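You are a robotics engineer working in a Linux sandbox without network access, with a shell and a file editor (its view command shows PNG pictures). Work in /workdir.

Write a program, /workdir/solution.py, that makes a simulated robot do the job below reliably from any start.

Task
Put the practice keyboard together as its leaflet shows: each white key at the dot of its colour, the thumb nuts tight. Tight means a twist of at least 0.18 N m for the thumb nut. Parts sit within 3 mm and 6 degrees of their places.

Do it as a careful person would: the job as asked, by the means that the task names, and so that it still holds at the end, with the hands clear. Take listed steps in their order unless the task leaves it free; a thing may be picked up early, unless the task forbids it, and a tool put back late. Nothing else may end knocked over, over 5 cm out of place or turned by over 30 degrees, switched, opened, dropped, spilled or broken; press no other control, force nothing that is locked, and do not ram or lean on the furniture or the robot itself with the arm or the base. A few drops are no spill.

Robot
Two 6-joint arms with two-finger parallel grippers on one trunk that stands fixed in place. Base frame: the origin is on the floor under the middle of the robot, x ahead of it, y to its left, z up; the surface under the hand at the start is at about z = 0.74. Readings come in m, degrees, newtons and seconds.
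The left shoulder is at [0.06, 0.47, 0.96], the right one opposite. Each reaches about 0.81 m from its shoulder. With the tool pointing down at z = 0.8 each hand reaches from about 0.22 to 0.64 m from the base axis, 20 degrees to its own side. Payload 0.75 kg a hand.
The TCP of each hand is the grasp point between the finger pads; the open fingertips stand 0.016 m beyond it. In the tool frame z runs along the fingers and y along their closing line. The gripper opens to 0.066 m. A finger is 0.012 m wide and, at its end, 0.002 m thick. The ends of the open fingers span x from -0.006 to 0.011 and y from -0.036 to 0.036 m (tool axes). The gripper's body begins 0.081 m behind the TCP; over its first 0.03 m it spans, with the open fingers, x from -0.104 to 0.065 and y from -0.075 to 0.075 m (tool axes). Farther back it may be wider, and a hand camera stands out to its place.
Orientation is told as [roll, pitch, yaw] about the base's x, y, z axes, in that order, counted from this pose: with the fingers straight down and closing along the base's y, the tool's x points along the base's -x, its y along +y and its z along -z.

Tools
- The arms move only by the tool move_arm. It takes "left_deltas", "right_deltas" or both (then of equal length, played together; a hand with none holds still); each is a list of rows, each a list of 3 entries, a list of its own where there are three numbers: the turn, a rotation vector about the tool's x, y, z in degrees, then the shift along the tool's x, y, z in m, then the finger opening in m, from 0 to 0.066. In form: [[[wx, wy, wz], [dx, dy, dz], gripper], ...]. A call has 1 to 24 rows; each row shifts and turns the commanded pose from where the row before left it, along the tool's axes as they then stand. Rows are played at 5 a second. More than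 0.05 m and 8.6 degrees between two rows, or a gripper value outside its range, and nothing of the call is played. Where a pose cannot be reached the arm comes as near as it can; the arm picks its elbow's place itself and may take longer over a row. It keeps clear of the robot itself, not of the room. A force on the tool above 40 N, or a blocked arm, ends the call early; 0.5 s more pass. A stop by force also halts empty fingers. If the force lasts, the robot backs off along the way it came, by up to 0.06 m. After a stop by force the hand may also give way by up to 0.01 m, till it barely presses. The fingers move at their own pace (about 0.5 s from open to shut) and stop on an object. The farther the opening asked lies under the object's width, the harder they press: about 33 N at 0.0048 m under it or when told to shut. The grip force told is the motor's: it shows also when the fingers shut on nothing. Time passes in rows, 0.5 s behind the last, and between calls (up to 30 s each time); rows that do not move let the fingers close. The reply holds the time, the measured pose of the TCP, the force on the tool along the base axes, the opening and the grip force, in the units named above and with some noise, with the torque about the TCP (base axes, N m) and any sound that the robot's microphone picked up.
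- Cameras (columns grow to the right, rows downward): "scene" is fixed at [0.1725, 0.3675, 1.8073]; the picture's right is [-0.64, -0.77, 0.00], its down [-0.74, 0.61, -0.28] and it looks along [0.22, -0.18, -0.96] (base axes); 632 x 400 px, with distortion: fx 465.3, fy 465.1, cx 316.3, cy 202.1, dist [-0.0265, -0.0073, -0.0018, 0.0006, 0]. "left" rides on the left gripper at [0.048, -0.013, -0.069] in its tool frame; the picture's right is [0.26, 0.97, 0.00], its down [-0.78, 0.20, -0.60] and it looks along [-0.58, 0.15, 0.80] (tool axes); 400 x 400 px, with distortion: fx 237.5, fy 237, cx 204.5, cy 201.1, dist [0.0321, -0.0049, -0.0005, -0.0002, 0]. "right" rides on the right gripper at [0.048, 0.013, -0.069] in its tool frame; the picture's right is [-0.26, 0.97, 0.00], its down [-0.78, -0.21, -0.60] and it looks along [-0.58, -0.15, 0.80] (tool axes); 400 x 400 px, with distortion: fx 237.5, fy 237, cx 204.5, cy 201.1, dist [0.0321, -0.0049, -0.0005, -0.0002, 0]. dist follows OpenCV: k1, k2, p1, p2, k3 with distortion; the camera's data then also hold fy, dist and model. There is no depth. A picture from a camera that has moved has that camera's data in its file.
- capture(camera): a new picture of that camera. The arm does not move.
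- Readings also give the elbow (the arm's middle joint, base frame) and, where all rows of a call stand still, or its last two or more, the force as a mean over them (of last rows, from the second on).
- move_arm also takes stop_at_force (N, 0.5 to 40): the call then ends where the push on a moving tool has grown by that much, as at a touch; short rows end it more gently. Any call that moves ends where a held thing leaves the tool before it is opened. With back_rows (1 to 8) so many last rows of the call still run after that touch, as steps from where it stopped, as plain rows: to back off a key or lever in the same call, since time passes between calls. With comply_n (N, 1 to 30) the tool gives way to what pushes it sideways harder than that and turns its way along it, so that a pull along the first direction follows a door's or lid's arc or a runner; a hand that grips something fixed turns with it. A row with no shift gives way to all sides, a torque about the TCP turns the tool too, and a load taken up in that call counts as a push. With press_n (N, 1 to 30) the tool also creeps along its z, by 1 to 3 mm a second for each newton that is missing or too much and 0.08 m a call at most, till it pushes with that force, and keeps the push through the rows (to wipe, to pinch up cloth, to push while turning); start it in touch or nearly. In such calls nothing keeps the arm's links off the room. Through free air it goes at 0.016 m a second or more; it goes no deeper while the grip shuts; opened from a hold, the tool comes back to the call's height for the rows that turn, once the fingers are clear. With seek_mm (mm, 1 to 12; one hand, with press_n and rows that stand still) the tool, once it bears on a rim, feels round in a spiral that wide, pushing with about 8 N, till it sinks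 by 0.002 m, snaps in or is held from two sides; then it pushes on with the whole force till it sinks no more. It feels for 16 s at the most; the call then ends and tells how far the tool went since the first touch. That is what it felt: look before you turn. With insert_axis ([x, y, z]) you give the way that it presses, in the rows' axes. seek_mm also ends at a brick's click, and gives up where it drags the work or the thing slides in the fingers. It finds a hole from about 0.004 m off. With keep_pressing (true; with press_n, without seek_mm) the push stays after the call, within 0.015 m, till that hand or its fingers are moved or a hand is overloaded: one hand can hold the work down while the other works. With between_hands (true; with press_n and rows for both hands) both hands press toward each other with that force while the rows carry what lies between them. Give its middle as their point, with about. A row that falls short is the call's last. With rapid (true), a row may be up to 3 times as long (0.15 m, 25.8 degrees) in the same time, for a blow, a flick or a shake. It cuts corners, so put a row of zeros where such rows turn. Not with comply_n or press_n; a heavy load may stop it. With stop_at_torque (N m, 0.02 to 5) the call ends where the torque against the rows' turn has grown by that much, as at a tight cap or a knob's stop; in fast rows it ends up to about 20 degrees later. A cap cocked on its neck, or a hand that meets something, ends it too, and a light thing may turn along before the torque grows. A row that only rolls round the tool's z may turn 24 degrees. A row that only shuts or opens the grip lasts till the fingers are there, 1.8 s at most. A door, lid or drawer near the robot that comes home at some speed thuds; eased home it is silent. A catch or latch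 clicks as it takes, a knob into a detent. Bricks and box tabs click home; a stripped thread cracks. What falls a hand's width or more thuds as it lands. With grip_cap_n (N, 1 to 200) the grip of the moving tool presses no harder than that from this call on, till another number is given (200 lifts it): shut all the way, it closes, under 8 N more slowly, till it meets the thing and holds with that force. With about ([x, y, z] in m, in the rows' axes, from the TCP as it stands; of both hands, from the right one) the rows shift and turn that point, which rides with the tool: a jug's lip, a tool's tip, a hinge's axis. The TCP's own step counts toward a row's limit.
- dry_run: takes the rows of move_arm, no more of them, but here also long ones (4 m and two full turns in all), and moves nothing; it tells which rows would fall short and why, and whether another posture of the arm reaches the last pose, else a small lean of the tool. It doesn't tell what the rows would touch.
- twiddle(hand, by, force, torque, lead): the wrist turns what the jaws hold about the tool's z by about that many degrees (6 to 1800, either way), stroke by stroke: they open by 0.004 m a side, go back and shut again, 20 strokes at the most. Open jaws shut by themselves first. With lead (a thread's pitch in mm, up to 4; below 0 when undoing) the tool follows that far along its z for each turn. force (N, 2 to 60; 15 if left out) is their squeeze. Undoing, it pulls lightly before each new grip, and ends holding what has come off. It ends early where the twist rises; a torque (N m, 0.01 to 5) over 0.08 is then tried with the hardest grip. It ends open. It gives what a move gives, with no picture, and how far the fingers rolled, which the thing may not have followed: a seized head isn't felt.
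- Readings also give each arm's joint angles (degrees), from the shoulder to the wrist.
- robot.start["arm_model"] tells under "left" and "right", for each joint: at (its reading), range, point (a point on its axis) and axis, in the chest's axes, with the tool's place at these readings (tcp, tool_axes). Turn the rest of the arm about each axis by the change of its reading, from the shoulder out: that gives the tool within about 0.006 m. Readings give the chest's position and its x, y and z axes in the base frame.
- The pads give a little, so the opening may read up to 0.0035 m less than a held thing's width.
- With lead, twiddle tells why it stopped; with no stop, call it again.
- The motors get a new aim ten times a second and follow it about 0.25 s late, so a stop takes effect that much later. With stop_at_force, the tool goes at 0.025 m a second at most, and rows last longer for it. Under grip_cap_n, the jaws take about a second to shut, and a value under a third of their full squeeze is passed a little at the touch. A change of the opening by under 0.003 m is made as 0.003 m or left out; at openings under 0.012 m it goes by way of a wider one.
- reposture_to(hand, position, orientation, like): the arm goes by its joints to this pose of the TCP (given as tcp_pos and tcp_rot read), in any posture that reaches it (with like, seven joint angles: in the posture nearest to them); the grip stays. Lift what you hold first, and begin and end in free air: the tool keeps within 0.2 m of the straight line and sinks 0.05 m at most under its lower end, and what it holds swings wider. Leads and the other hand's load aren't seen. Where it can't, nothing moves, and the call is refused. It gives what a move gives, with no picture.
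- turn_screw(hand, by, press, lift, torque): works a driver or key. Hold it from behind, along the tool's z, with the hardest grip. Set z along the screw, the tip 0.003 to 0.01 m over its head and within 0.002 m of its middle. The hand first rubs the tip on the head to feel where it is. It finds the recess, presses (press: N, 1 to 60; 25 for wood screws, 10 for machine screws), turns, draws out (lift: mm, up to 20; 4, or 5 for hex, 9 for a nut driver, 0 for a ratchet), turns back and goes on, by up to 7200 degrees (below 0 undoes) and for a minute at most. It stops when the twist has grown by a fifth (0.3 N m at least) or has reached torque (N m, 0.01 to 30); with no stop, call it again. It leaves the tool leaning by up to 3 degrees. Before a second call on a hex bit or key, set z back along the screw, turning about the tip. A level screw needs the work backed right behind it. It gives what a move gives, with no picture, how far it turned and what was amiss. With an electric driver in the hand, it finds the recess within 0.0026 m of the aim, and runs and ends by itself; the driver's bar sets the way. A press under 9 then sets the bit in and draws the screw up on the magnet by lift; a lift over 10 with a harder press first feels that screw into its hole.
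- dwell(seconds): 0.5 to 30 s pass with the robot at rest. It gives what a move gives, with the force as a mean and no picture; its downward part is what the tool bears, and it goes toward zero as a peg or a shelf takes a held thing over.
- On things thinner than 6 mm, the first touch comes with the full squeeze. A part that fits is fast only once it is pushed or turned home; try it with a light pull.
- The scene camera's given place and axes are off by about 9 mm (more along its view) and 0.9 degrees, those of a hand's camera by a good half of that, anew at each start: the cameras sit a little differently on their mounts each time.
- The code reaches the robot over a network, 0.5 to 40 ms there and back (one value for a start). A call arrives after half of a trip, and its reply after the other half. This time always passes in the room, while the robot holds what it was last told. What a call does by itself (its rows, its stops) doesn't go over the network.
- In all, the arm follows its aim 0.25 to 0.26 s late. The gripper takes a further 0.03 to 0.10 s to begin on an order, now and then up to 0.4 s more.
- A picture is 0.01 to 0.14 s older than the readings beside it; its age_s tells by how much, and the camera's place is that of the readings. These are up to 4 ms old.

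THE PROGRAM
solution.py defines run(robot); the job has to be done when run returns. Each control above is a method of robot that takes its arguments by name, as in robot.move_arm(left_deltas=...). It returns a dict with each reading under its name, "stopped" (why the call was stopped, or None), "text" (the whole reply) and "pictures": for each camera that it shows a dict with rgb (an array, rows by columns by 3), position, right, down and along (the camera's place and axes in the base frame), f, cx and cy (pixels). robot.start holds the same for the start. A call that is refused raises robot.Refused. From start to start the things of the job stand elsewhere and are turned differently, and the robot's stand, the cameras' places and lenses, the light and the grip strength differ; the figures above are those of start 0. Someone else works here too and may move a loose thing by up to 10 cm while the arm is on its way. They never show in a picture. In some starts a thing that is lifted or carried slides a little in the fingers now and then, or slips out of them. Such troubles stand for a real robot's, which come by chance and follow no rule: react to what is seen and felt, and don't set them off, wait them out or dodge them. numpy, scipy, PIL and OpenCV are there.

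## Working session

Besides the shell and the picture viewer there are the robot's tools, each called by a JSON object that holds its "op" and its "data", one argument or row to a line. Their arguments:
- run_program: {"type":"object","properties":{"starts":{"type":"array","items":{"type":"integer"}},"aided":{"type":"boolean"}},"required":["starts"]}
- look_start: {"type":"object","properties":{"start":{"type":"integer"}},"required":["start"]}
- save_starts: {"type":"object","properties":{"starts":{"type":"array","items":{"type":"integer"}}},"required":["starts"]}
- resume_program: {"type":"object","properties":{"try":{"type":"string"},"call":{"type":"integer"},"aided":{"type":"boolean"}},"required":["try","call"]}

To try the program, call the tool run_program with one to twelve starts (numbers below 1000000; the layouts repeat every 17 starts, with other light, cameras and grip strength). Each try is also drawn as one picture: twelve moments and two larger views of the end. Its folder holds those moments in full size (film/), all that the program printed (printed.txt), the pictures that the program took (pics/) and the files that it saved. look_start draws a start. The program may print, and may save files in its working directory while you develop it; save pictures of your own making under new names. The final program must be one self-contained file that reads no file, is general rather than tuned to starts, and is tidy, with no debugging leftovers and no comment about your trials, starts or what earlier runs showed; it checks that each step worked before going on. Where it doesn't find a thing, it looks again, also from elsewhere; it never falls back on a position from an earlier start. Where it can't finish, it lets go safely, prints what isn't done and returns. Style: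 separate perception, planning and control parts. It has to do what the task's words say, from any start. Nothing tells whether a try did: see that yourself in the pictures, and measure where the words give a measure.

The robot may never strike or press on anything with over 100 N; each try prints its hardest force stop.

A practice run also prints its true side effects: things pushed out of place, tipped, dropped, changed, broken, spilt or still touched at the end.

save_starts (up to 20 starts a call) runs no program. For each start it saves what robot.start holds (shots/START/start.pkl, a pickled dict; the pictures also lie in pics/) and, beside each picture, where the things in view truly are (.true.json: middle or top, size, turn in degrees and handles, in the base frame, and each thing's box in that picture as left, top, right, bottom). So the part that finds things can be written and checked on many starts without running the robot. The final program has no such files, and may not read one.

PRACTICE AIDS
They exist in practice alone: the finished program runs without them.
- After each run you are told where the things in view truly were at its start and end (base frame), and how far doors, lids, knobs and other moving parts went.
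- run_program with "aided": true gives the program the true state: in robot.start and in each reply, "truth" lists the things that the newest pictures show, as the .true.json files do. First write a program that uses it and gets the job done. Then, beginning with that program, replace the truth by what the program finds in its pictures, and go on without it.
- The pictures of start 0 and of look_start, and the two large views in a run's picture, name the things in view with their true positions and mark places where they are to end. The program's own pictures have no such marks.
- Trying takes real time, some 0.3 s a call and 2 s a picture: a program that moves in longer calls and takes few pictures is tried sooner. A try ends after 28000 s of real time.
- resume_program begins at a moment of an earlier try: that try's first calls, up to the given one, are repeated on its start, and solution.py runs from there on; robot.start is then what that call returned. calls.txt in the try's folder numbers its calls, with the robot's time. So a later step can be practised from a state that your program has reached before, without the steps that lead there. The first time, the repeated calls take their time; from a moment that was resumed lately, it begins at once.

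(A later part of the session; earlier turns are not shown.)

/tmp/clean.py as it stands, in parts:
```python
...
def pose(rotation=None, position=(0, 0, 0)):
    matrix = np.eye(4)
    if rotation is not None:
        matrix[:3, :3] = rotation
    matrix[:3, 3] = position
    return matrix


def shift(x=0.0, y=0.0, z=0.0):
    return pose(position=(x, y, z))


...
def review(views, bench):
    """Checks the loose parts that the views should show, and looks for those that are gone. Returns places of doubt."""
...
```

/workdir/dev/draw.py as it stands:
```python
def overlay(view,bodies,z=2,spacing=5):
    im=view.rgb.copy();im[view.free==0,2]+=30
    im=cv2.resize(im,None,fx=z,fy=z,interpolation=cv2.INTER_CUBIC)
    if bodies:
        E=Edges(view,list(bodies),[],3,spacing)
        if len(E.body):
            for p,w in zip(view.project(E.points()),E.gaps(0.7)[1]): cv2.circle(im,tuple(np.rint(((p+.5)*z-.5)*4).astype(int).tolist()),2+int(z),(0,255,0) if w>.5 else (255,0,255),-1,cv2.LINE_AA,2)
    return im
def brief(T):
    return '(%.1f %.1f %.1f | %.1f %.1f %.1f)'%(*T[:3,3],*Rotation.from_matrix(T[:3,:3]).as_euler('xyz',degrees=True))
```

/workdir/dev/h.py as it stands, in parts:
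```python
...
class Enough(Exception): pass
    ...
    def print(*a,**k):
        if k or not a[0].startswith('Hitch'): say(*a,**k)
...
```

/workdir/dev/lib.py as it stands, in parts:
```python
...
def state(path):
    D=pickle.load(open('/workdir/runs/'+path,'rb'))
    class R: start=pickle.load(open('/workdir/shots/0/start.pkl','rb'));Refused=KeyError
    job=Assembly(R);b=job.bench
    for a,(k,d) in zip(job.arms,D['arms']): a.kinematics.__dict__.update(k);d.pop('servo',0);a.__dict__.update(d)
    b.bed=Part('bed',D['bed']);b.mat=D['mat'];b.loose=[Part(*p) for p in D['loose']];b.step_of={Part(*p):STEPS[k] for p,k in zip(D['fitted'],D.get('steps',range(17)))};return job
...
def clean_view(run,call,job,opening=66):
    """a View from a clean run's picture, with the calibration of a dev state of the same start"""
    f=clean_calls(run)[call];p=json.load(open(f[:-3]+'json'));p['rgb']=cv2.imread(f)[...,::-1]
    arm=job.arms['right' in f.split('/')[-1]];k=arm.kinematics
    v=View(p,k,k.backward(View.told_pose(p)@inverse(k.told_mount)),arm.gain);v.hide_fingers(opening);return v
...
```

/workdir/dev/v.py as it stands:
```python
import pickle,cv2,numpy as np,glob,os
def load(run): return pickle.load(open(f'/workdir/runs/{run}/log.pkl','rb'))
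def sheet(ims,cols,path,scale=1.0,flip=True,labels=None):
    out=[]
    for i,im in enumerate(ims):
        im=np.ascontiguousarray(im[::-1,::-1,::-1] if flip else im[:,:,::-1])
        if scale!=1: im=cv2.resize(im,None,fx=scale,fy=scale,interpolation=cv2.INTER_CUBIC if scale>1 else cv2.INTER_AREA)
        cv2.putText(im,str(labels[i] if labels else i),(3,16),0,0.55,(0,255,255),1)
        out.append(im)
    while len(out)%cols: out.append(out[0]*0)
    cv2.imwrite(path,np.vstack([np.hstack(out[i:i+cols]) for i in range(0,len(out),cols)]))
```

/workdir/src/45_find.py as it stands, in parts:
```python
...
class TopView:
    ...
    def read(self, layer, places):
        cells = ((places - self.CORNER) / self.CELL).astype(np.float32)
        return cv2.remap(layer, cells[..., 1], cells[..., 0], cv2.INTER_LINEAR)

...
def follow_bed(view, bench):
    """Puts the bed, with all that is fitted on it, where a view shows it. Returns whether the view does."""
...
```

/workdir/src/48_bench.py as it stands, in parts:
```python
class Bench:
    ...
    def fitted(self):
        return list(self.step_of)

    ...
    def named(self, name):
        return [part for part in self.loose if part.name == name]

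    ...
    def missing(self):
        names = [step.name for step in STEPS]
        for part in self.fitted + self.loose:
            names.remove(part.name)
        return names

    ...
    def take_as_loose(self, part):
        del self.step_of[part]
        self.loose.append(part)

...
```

View /workdir/pics/p.png

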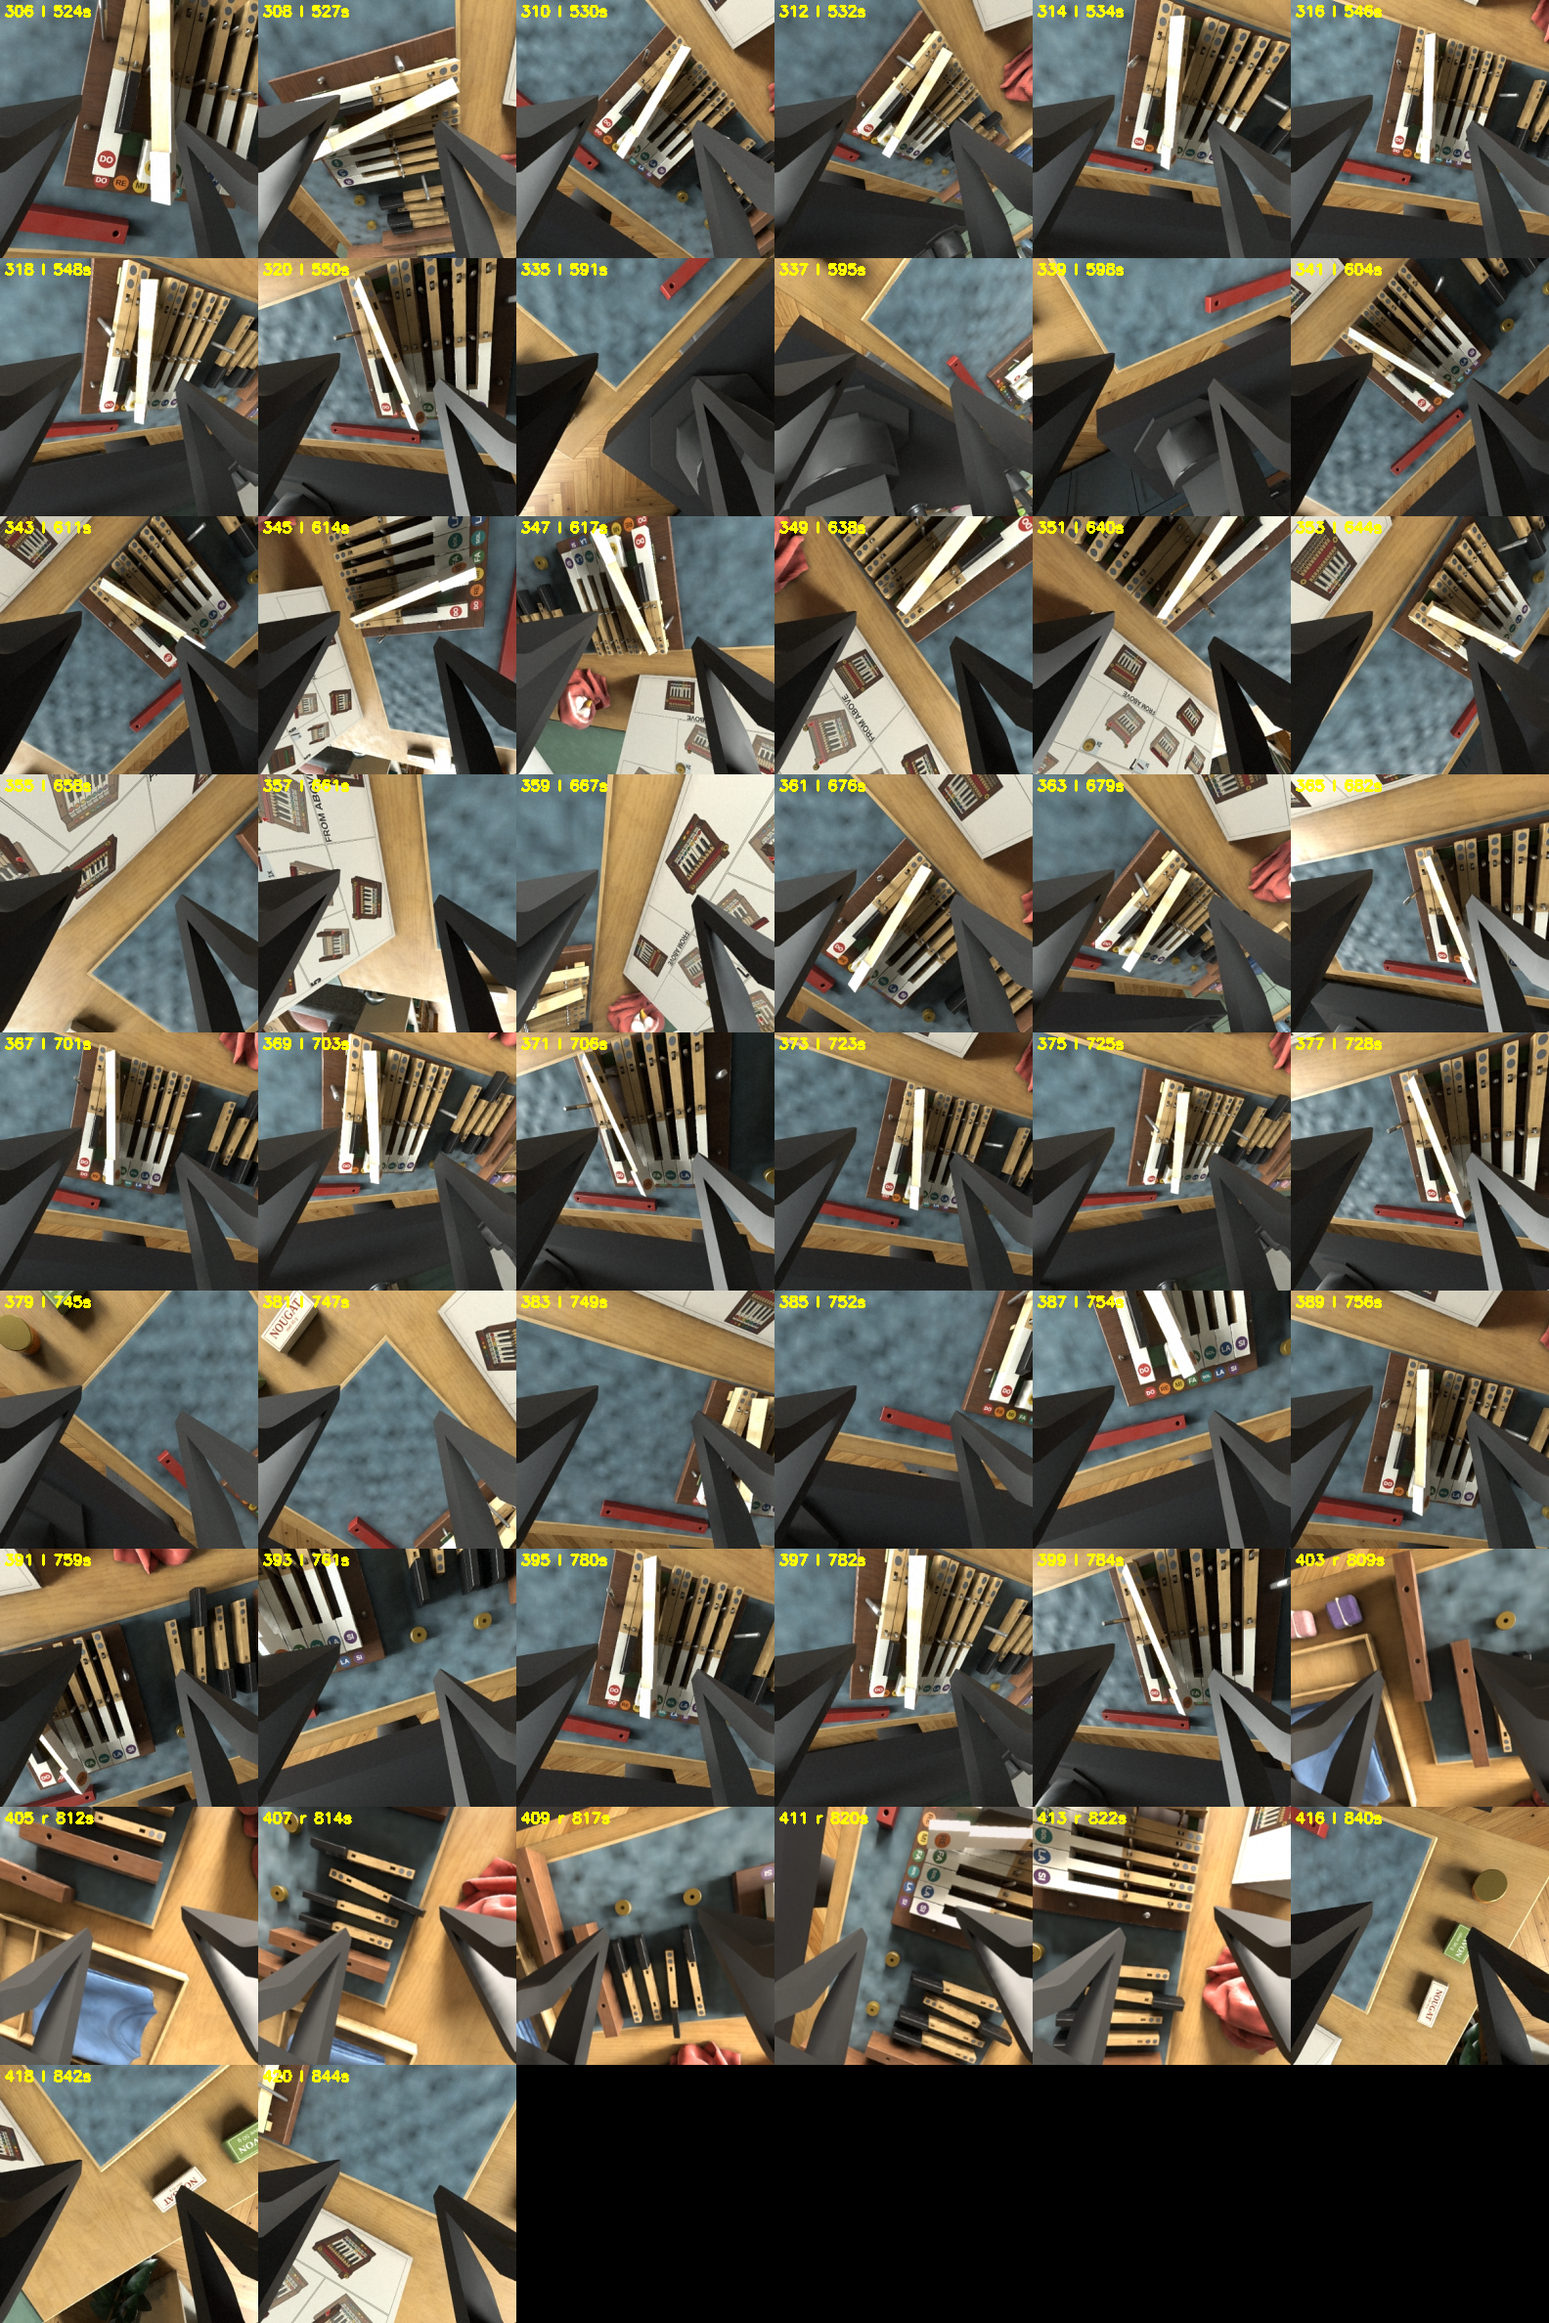

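```bash
cd /workdir; cat src/15_looks.py; sed -n 1,29p src/40_fit.py; sed -n 116,213p src/40_fit.py; sed -n 313,340p src/40_fit.py
```

```text
# ======================================================================
# The kit: what each part looks like and where it belongs
# ======================================================================

# Each material's log brightness, red over green and blue over green when it faces up, then the spread of the three.
LOOKS = {
    "anything": (4.50, -0.03, -0.03, 0.80, 0.30, 0.30),
    "mat": (4.30, -0.18, 0.08, 0.50, 0.07, 0.06),
    "walnut": (4.36, 0.28, -0.20, 0.30, 0.09, 0.08),
    "maple": (5.10, 0.17, -0.33, 0.25, 0.07, 0.09),
    "white": (5.42, -0.01, -0.03, 0.20, 0.05, 0.06),
    "black": (3.90, -0.03, 0.00, 0.35, 0.05, 0.05),
    "steel": (4.90, 0.02, -0.03, 0.50, 0.08, 0.07),
    "hole": (3.30, 0.24, -0.30, 0.55, 0.22, 0.25),
    "bore": (3.30, 0.35, -0.55, 0.50, 0.40, 0.30),
    "felt": (4.55, -0.41, -0.43, 0.30, 0.13, 0.13),
    "crimson": (4.15, 0.85, 0.04, 0.30, 0.18, 0.08),
    "red": (4.55, 0.72, -0.04, 0.35, 0.20, 0.08),
    "brass": (4.65, 0.16, -0.78, 0.40, 0.09, 0.20),
    "lead": (4.76, -0.03, 0.03, 0.30, 0.07, 0.09),
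    "do": (4.65, 0.85, -0.03, 0.30, 0.20, 0.09),
    "re": (4.85, 0.50, -0.62, 0.30, 0.11, 0.18),
    "mi": (4.98, 0.16, -0.90, 0.30, 0.08, 0.25),
    "fa": (4.58, -0.48, -0.42, 0.30, 0.15, 0.13),
    "sol": (4.66, -0.70, 0.01, 0.30, 0.20, 0.08),
    "la": (4.56, -0.36, 0.48, 0.30, 0.12, 0.15),
    "si": (4.62, 0.33, 0.50, 0.30, 0.12, 0.15),
}
MATERIAL = {name: index for index, name in enumerate(LOOKS)}
BOX, ROD, BALL = range(3)

SHINY = (MATERIAL["steel"], MATERIAL["brass"])
# ======================================================================
# Perception: fitting known shapes to the edges in a picture
# ======================================================================

TINT_MEAN = np.array([look[:3] for look in LOOKS.values()])
TINT_SPREAD = np.array([look[3:] for look in LOOKS.values()])


def tint(rgb):
    """Log brightness, red over green and blue over green."""
    logs = np.log(rgb + np.float32(8))
    red, green, blue = logs[..., 0], logs[..., 1], logs[..., 2]
    return np.stack([(red + green + blue) / 3, red - green, blue - green], -1)


def expected_tint(material, shade):
    """The mean and the spread of a material's tint; shade runs from 0 (facing up) to 1 (facing sideways)."""
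    shade = shade[..., None] * (1, 0, 0)
    darker = np.where(material == MATERIAL["walnut"], 0.25, 0.7)[..., None]
    return TINT_MEAN[material] - darker * shade, TINT_SPREAD[material] + 0.15 * shade


def tint_misfit(tints, material, shade):
    """How far tints are from a material's, in squared spreads. Glare and over-exposure wash a colour out."""
    mean, spread = (np.float32(value) for value in expected_tint(material, shade))
    excess = tints[..., :1] - mean[..., :1]
    chroma = tints[..., 1:] - mean[..., 1:] * np.exp(-np.maximum(excess, 0))
    return (excess[..., 0] / spread[..., 0]) ** 2 + ((chroma / spread[..., 1:]) ** 2).sum(-1)

class Edges:
    """The outline points of some bodies that a view should show, and the colour steps found near each."""

    def __init__(self, view, bodies, others, reach, spacing=5.0):
        self.view, self.bodies = view, bodies
        columns = zip(*(self._outline(index, spacing) for index in range(len(bodies))))
        self.body, self.solid, self.line, self.local, self.pixel, self.normal = map(np.concatenate, columns)
        self.offset = self.merit = np.zeros((0, 1))
        if len(self.body):
            self._keep_visible(bodies + others)
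        if len(self.body):
            self._find_steps(reach)
            # The points of one straight edge err together, so a long edge counts little more than a short one.
            bearing = np.int64(np.arctan2(*self.normal.T) % (2 * np.pi) / (np.pi / 2))
            _, edge, length = np.unique(np.c_[self.body, self.line, bearing] @ (10 ** 6, 5, 1), False, True, True)
            self.weight = 1.5 / (1 + length[edge] / 4)

    def _outline(self, index, spacing):
        body, view = self.bodies[index], self.view
        shape, eye = body.shape, apply(inverse(body.pose), view.pose[:3, 3])
        local, limb = shape.edge_point.copy(), shape.edge_radius != 0
        local[limb] += shape.edge_radius[limb, None] * unit(np.cross(shape.edge_step[limb], local[limb] - eye))
        pixel = view.project(apply(body.pose, local))
        along = view.project(apply(body.pose, local + 0.1 * shape.edge_step)) - pixel
        stride = np.clip(np.rint(0.1 * spacing / (np.linalg.norm(along, axis=1) + 1e-6)), 1, 99).astype(int)
        keep = view.shows(pixel) & (shape.edge_rank % stride == 0)
        normal = unit(along[keep]) @ np.array([[0.0, 1.0], [-1.0, 0.0]])
        owner = np.full(keep.sum(), index)
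        return owner, shape.edge_solid[keep], shape.edge_line[keep], local[keep], pixel[keep], normal

    def points(self):
        frames = np.array([body.pose for body in self.bodies])[self.body]
        return np.einsum("nij,nj->ni", frames[:, :3, :3], self.local) + frames[:, :3, 3]

    def _keep_visible(self, bodies):
        depth = np.linalg.norm(self.points() - self.view.pose[:3, 3], axis=1)
        probes = np.concatenate([self.pixel - 0.8 * self.normal, self.pixel + 0.8 * self.normal])
        hits = first_hits(self.view, bodies, probes)
        distance, shade, body, solid, face, material = (column.reshape(2, -1) for column in hits)
        close = np.abs(distance - depth) < 0.6 + 0.012 * depth
        own = (body == self.body) & (solid == self.solid)
        hidden = (distance < depth) & ~close & ~own
        distinct = (material[0] != material[1]) | ((face[0] != face[1]) & ~np.isin(material[0], SHINY))
        inside = body == self.body
        keep = (own & (close | ~inside[::-1])).any(0) & ~hidden.any(0) & distinct
        # A crease right beside the silhouette can't be told from it.
        crease = np.flatnonzero(keep & inside.all(0) & (face[0] != face[1]))
        if len(crease):
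            probes = np.concatenate([self.pixel[crease] + k * self.normal[crease] for k in (-3.5, 3.5)])
            keep[crease] = (first_hits(self.view, self.bodies, probes)[2].reshape(2, -1) == self.body[crease]).all(0)
        self.sides, self.shades = material.T, shade.T
        for name in ("body", "solid", "line", "local", "pixel", "normal", "sides", "shades"):
            setattr(self, name, getattr(self, name)[keep])

    def _find_steps(self, reach, count=4):
        """Keeps the likeliest colour steps across each outline point: their offsets and how well they fit."""
        offsets = np.arange(-reach - 2, reach + 2.1, 0.5)
        line = self.pixel[:, None] + offsets[:, None] * self.normal[:, None]
        along = self.normal[:, None, ::-1] * (1, -1)
        profile = sum(self.view.colours(line + k * along) for k in (-1.2, 0, 1.2)) / 3
        slope = np.linalg.norm(profile[:, 5:-1] + profile[:, 4:-2] - profile[:, 2:-4] - profile[:, 1:-5], axis=2)
        before, here, after = slope[:, :-2], slope[:, 1:-1], slope[:, 2:]
        peak = (here > before) & (here >= after) & self.view.shows(line[:, 4:-4])
        place = offsets[4:-4] + 0.25 * (after - before) / np.maximum(2 * here - before - after, 1e-6)
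        tints = tint(profile)
        first, second = tints[:, 1:-7], tints[:, 7:-1]
        mean, spread = expected_tint(self.sides[:, :, None], self.shades[:, :, None])
        spread = spread + (0.15, 0.04, 0.05)
        blur = 0.25 * np.abs(second - first)
        misfit = (((first - mean[:, 0]) / (spread[:, 0] + blur)) ** 2
                  + ((second - mean[:, 1]) / (spread[:, 1] + blur)) ** 2).sum(2)
        wanted = mean[:, 1] - mean[:, 0]
        leeway = 0.6 * np.hypot(spread[:, 0], spread[:, 1]) + 0.2 * np.abs(wanted)
        misfit += (((second - first - 0.8 * wanted) / leeway) ** 2).sum(2)
        merit = peak * here ** 2 / (here ** 2 + 14.0 ** 2) / (1 + (misfit / 9) ** 3)
        best = np.argsort(-merit, axis=1)[:, :count]
        self.offset, self.merit = np.take_along_axis(place, best, 1), np.take_along_axis(merit, best, 1)
        self.offset[self.merit == 0] = 0

    def gaps(self, width):
        """How far each point is from the steps near it, and the belief that one of them is its own."""
        moved = ((self.view.project(self.points()) - self.pixel) * self.normal).sum(1)
        gap = self.offset - moved[:, None]
        weight = self.merit * np.exp(-0.5 * (gap / width) ** 2)
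        total = weight.sum(1)
        return (weight * gap).sum(1) / (total + 1e-12), total / (total + 0.08)

    def gradients(self):
        """The change of each point's offset in pixels per millimetre that it moves."""
        local = apply(inverse(self.view.pose), self.points())
        flat = self.normal * self.view.focal / local[:, 2:]
        return np.c_[flat, -(flat * local[:, :2]).sum(1) / local[:, 2]] @ self.view.pose[:3, :3].T

    def crosswise(self):
        """Which of the points tell where their body is along its length."""
        lengthwise = np.array([body.pose[:3, 0] for body in self.bodies])[self.body]
        return np.abs((unit(self.gradients()) * lengthwise).sum(1)) > 0.5

class Support(collections.namedtuple("Support", "share count crosswise")):
    """The share of a body's visible outline that was found, its number of points, and the share found across it."""

    @property
    def rating(self):
        return self.share * self.count / (self.count + 4) * min(1.0, 0.3 + self.crosswise)


def fit_edges(views, bodies, freedoms, others=(), reaches=(8, 3), spacing=5.0):
    """Moves things so that their outlines meet the pictures' edges, and returns each body's Support.

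    The `others` only hide what is behind them.
    """
    outlines = []
    for reach in reaches:
        outlines = [Edges(view, list(bodies), list(others), reach, spacing) for view in views]
        outlines = [edges for edges in outlines if len(edges.body)]
        if outlines and freedoms:
            for width in np.geomspace(reach / 2, max(0.6, reach / 8), 5):
                improve(outlines, freedoms, width)
    found = np.vstack([np.zeros((0, 3))]
                      + [np.c_[edges.body, edges.gaps(0.7)[1], edges.crosswise()] for edges in outlines])
    supports = {}
    for index, body in enumerate(bodies):
        _, belief, crosswise = found[found[:, 0] == index].T
        supports[body] = Support(belief.sum() / max(len(belief), 1), len(belief),
                                 (belief @ crosswise + 1.8) / (crosswise.sum() + 3))
    return supports
```

```bash
cd /workdir; cat > /tmp/t5.py <<'E'
import os; os.environ['VERB']='1'
exec(open('/workdir/dev/lib.py').read())
def setup():
    job=state('050_start749/state_275.pkl');b=job.bench
    re=b.fitted[1];b.take_as_loose(re);b.loose.remove(re)
    # the bed as in run 049
    v=clean_view('049_start749',341,job);follow_bed(v,b)
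    return job
if __name__=='__main__':
  for calls in ((316,318,320),(343,345,347),(361,363,365),(367,369,371),(395,397,399))[:int(sys.argv[1])]:
    job=setup();b=job.bench
    vs=[clean_view('049_start749',c,job) for c in calls]
    print('==',calls,b.missing(),b.bed.middle)
    t=time.time();h=review(vs,b);print([(p.name,brief(p.pose@shift(*p.shape.middle))) for p in b.named('re')],h,round(time.time()-t))
E
python3 /tmp/t5.py 5 2>&1 | grep -v "way round" | cut -c1-170
```

```text
== (316, 318, 320) ['re'] [426.41  95.28 795.28]
review rail 0.62
find key 0.78 0.43 re (565.5 280.5 759.5 | -177.2 0.1 -90.3)
find key 0.74 0.46 re (565.4 333.2 762.0 | -179.4 -0.1 -90.6)
find key 0.67 0.42 re (218.7 388.9 764.3 | 90.1 0.1 -95.1)
find key 0.66 0.42 re (213.5 316.6 761.6 | 180.0 -0.0 -94.1)
find key 0.65 0.37 re (221.9 297.4 762.0 | -179.9 0.0 -101.0)
find key 0.65 0.33 re (221.9 373.0 762.3 | -180.0 -0.1 99.6)
find key 0.65 0.26 re (600.1 25.4 753.0 | -180.0 -0.0 -107.4)
find key 0.64 0.37 re (213.0 249.1 761.8 | -179.9 -0.0 -93.9)
find key 0.64 0.46 re (216.2 364.6 763.2 | 34.2 3.2 -93.8)
find key 0.62 0.68 re (218.0 428.5 764.3 | 33.7 3.6 -94.5)
find rail 0.98 0.64 rail (262.4 235.5 760.3 | 0.2 -0.0 85.9)
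find rail 0.94 0.64 rail (261.7 235.4 759.5 | -1.0 0.1 -94.1)
find rail 0.88 0.43 rail (261.4 217.4 760.7 | -0.2 0.0 -94.0)
find rail 0.82 0.49 rail (265.9 282.2 760.5 | 0.3 -0.0 86.0)
find rail 0.8 0.35 rail (260.0 194.9 760.8 | 0.1 0.0 86.1)
[('re', '(218.0 428.5 764.3 | 33.7 3.6 -94.5)')] [] 9
== (343, 345, 347) ['re'] [426.41  95.28 795.28]
review rail 0.61
find key 0.87 0.46 re (612.8 331.7 754.5 | -90.1 0.0 -116.2)
find key 0.77 0.21 re (604.2 356.7 754.7 | -90.0 -0.0 -118.0)
find key 0.77 0.44 re (617.9 338.5 755.2 | -90.2 0.1 -110.5)
find key 0.76 0.0 None None
find key 0.76 0.0 None None
find key 0.75 0.0 None None
find key 0.75 0.0 None None
find key 0.73 0.0 None None
find key 0.73 0.0 None None
find key 0.72 0.24 re (390.3 527.5 767.1 | -40.0 0.7 179.7)
find rail 0.86 0.72 rail (260.2 237.8 757.9 | 1.0 0.4 86.1)
stray 0.27 re (489.2 160.2 805.3 | -168.5 3.3 19.6)
[] [array([533.1 , 155.73, 795.38])] 18
== (361, 363, 365) ['re'] [426.41  95.28 795.28]
find key 0.81 0.0 None None
find key 0.79 0.3 re (566.3 315.1 763.8 | 90.2 -0.0 -90.5)
find key 0.77 0.0 None None
find key 0.77 0.46 re (566.0 256.2 763.8 | 90.4 0.1 -90.8)
find key 0.76 0.0 None None
find key 0.75 0.35 re (236.2 440.4 763.2 | 30.1 -2.3 -104.1)
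find key 0.73 0.0 None None
find key 0.73 0.0 None None
find key 0.72 0.47 re (215.5 382.0 760.4 | 30.2 -2.4 -88.8)
find key 0.72 0.28 re (243.7 497.3 762.5 | -15.9 2.3 98.4)
stray 0.3 re (529.8 163.9 800.3 | 109.6 9.1 14.6)
[] [array([526.11, 158.43, 802.17])] 15
== (367, 369, 371) ['re'] [426.41  95.28 795.28]
review sharp 0.62
review rail 0.63
find key 0.75 0.44 re (565.3 234.6 762.1 | -179.9 0.0 -91.4)
find key 0.73 0.5 re (565.7 274.7 763.8 | -90.3 0.0 -90.5)
find key 0.69 0.44 re (217.8 352.0 763.9 | 90.2 0.1 -91.4)
find key 0.67 0.42 re (214.3 262.9 761.6 | 179.8 0.0 -93.7)
find key 0.65 0.38 re (220.2 262.8 761.7 | -180.0 -0.0 -99.2)
find key 0.63 0.0 None None
find key 0.63 0.43 re (210.6 295.5 761.9 | 180.0 0.0 -96.0)
find key 0.61 0.37 re (213.1 208.5 762.0 | 180.0 -0.1 -93.7)
find key 0.6 0.72 re (220.7 380.7 767.8 | 30.9 4.0 -95.2)
find sharp 0.91 0.63 sharp (484.8 -138.6 767.5 | 0.2 0.1 173.4)
find sharp 0.9 0.3 sharp (570.9 -109.8 758.6 | 90.1 -0.1 78.5)
find sharp 0.8 0.0 None None
find sharp 0.79 0.34 sharp (565.0 -104.1 765.0 | -28.1 -0.2 60.8)
find sharp 0.74 0.0 None None
find rail 0.97 0.64 rail (262.6 235.9 760.3 | 0.2 0.2 86.0)
find rail 0.94 0.62 rail (266.1 236.0 764.5 | -0.8 3.4 -96.7)
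find rail 0.89 0.53 rail (265.0 263.7 760.7 | -0.2 0.1 -94.1)
find rail 0.84 0.29 rail (260.5 195.9 761.0 | 0.1 0.0 85.8)
find rail 0.83 0.51 rail (264.9 279.0 759.4 | 1.2 1.6 87.3)
[('re', '(220.7 380.7 767.8 | 30.9 4.0 -95.2)')] [] 12
== (395, 397, 399) ['re'] [426.41  95.28 795.28]
review rail 0.61
find key 0.74 0.44 re (567.0 289.5 764.1 | -89.6 0.0 -89.2)
find key 0.71 0.51 re (566.1 328.8 764.0 | -90.6 0.0 -90.5)
find key 0.68 0.26 re (219.6 335.2 763.7 | 90.0 0.0 -102.3)
find key 0.66 0.46 re (219.9 325.6 770.3 | 36.7 2.3 -94.6)
find key 0.66 0.46 re (215.5 394.9 761.7 | -180.0 -0.1 -91.7)
find key 0.65 0.4 re (213.9 259.0 762.2 | 180.0 0.0 -93.0)
find key 0.65 0.0 None None
find key 0.63 0.37 re (217.4 278.7 764.7 | 89.9 0.0 -93.5)
find key 0.59 0.26 re (217.6 410.8 763.7 | 90.0 0.0 100.2)
find key 0.58 0.37 re (212.9 217.9 762.5 | -179.9 0.1 -92.0)
find rail 0.98 0.65 rail (262.1 235.3 760.0 | -0.3 0.0 -94.1)
find rail 0.94 0.64 rail (262.3 235.7 760.2 | 0.2 0.0 85.9)
find rail 0.88 0.47 rail (263.9 252.0 760.5 | 0.3 -0.1 85.9)
find rail 0.82 0.45 rail (265.6 271.9 760.8 | -0.2 0.1 -94.2)
find rail 0.82 0.33 rail (259.7 195.6 760.3 | -0.3 -0.0 -94.0)
[('re', '(566.1 328.8 764.0 | -90.6 0.0 -90.5)')] [] 8
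```

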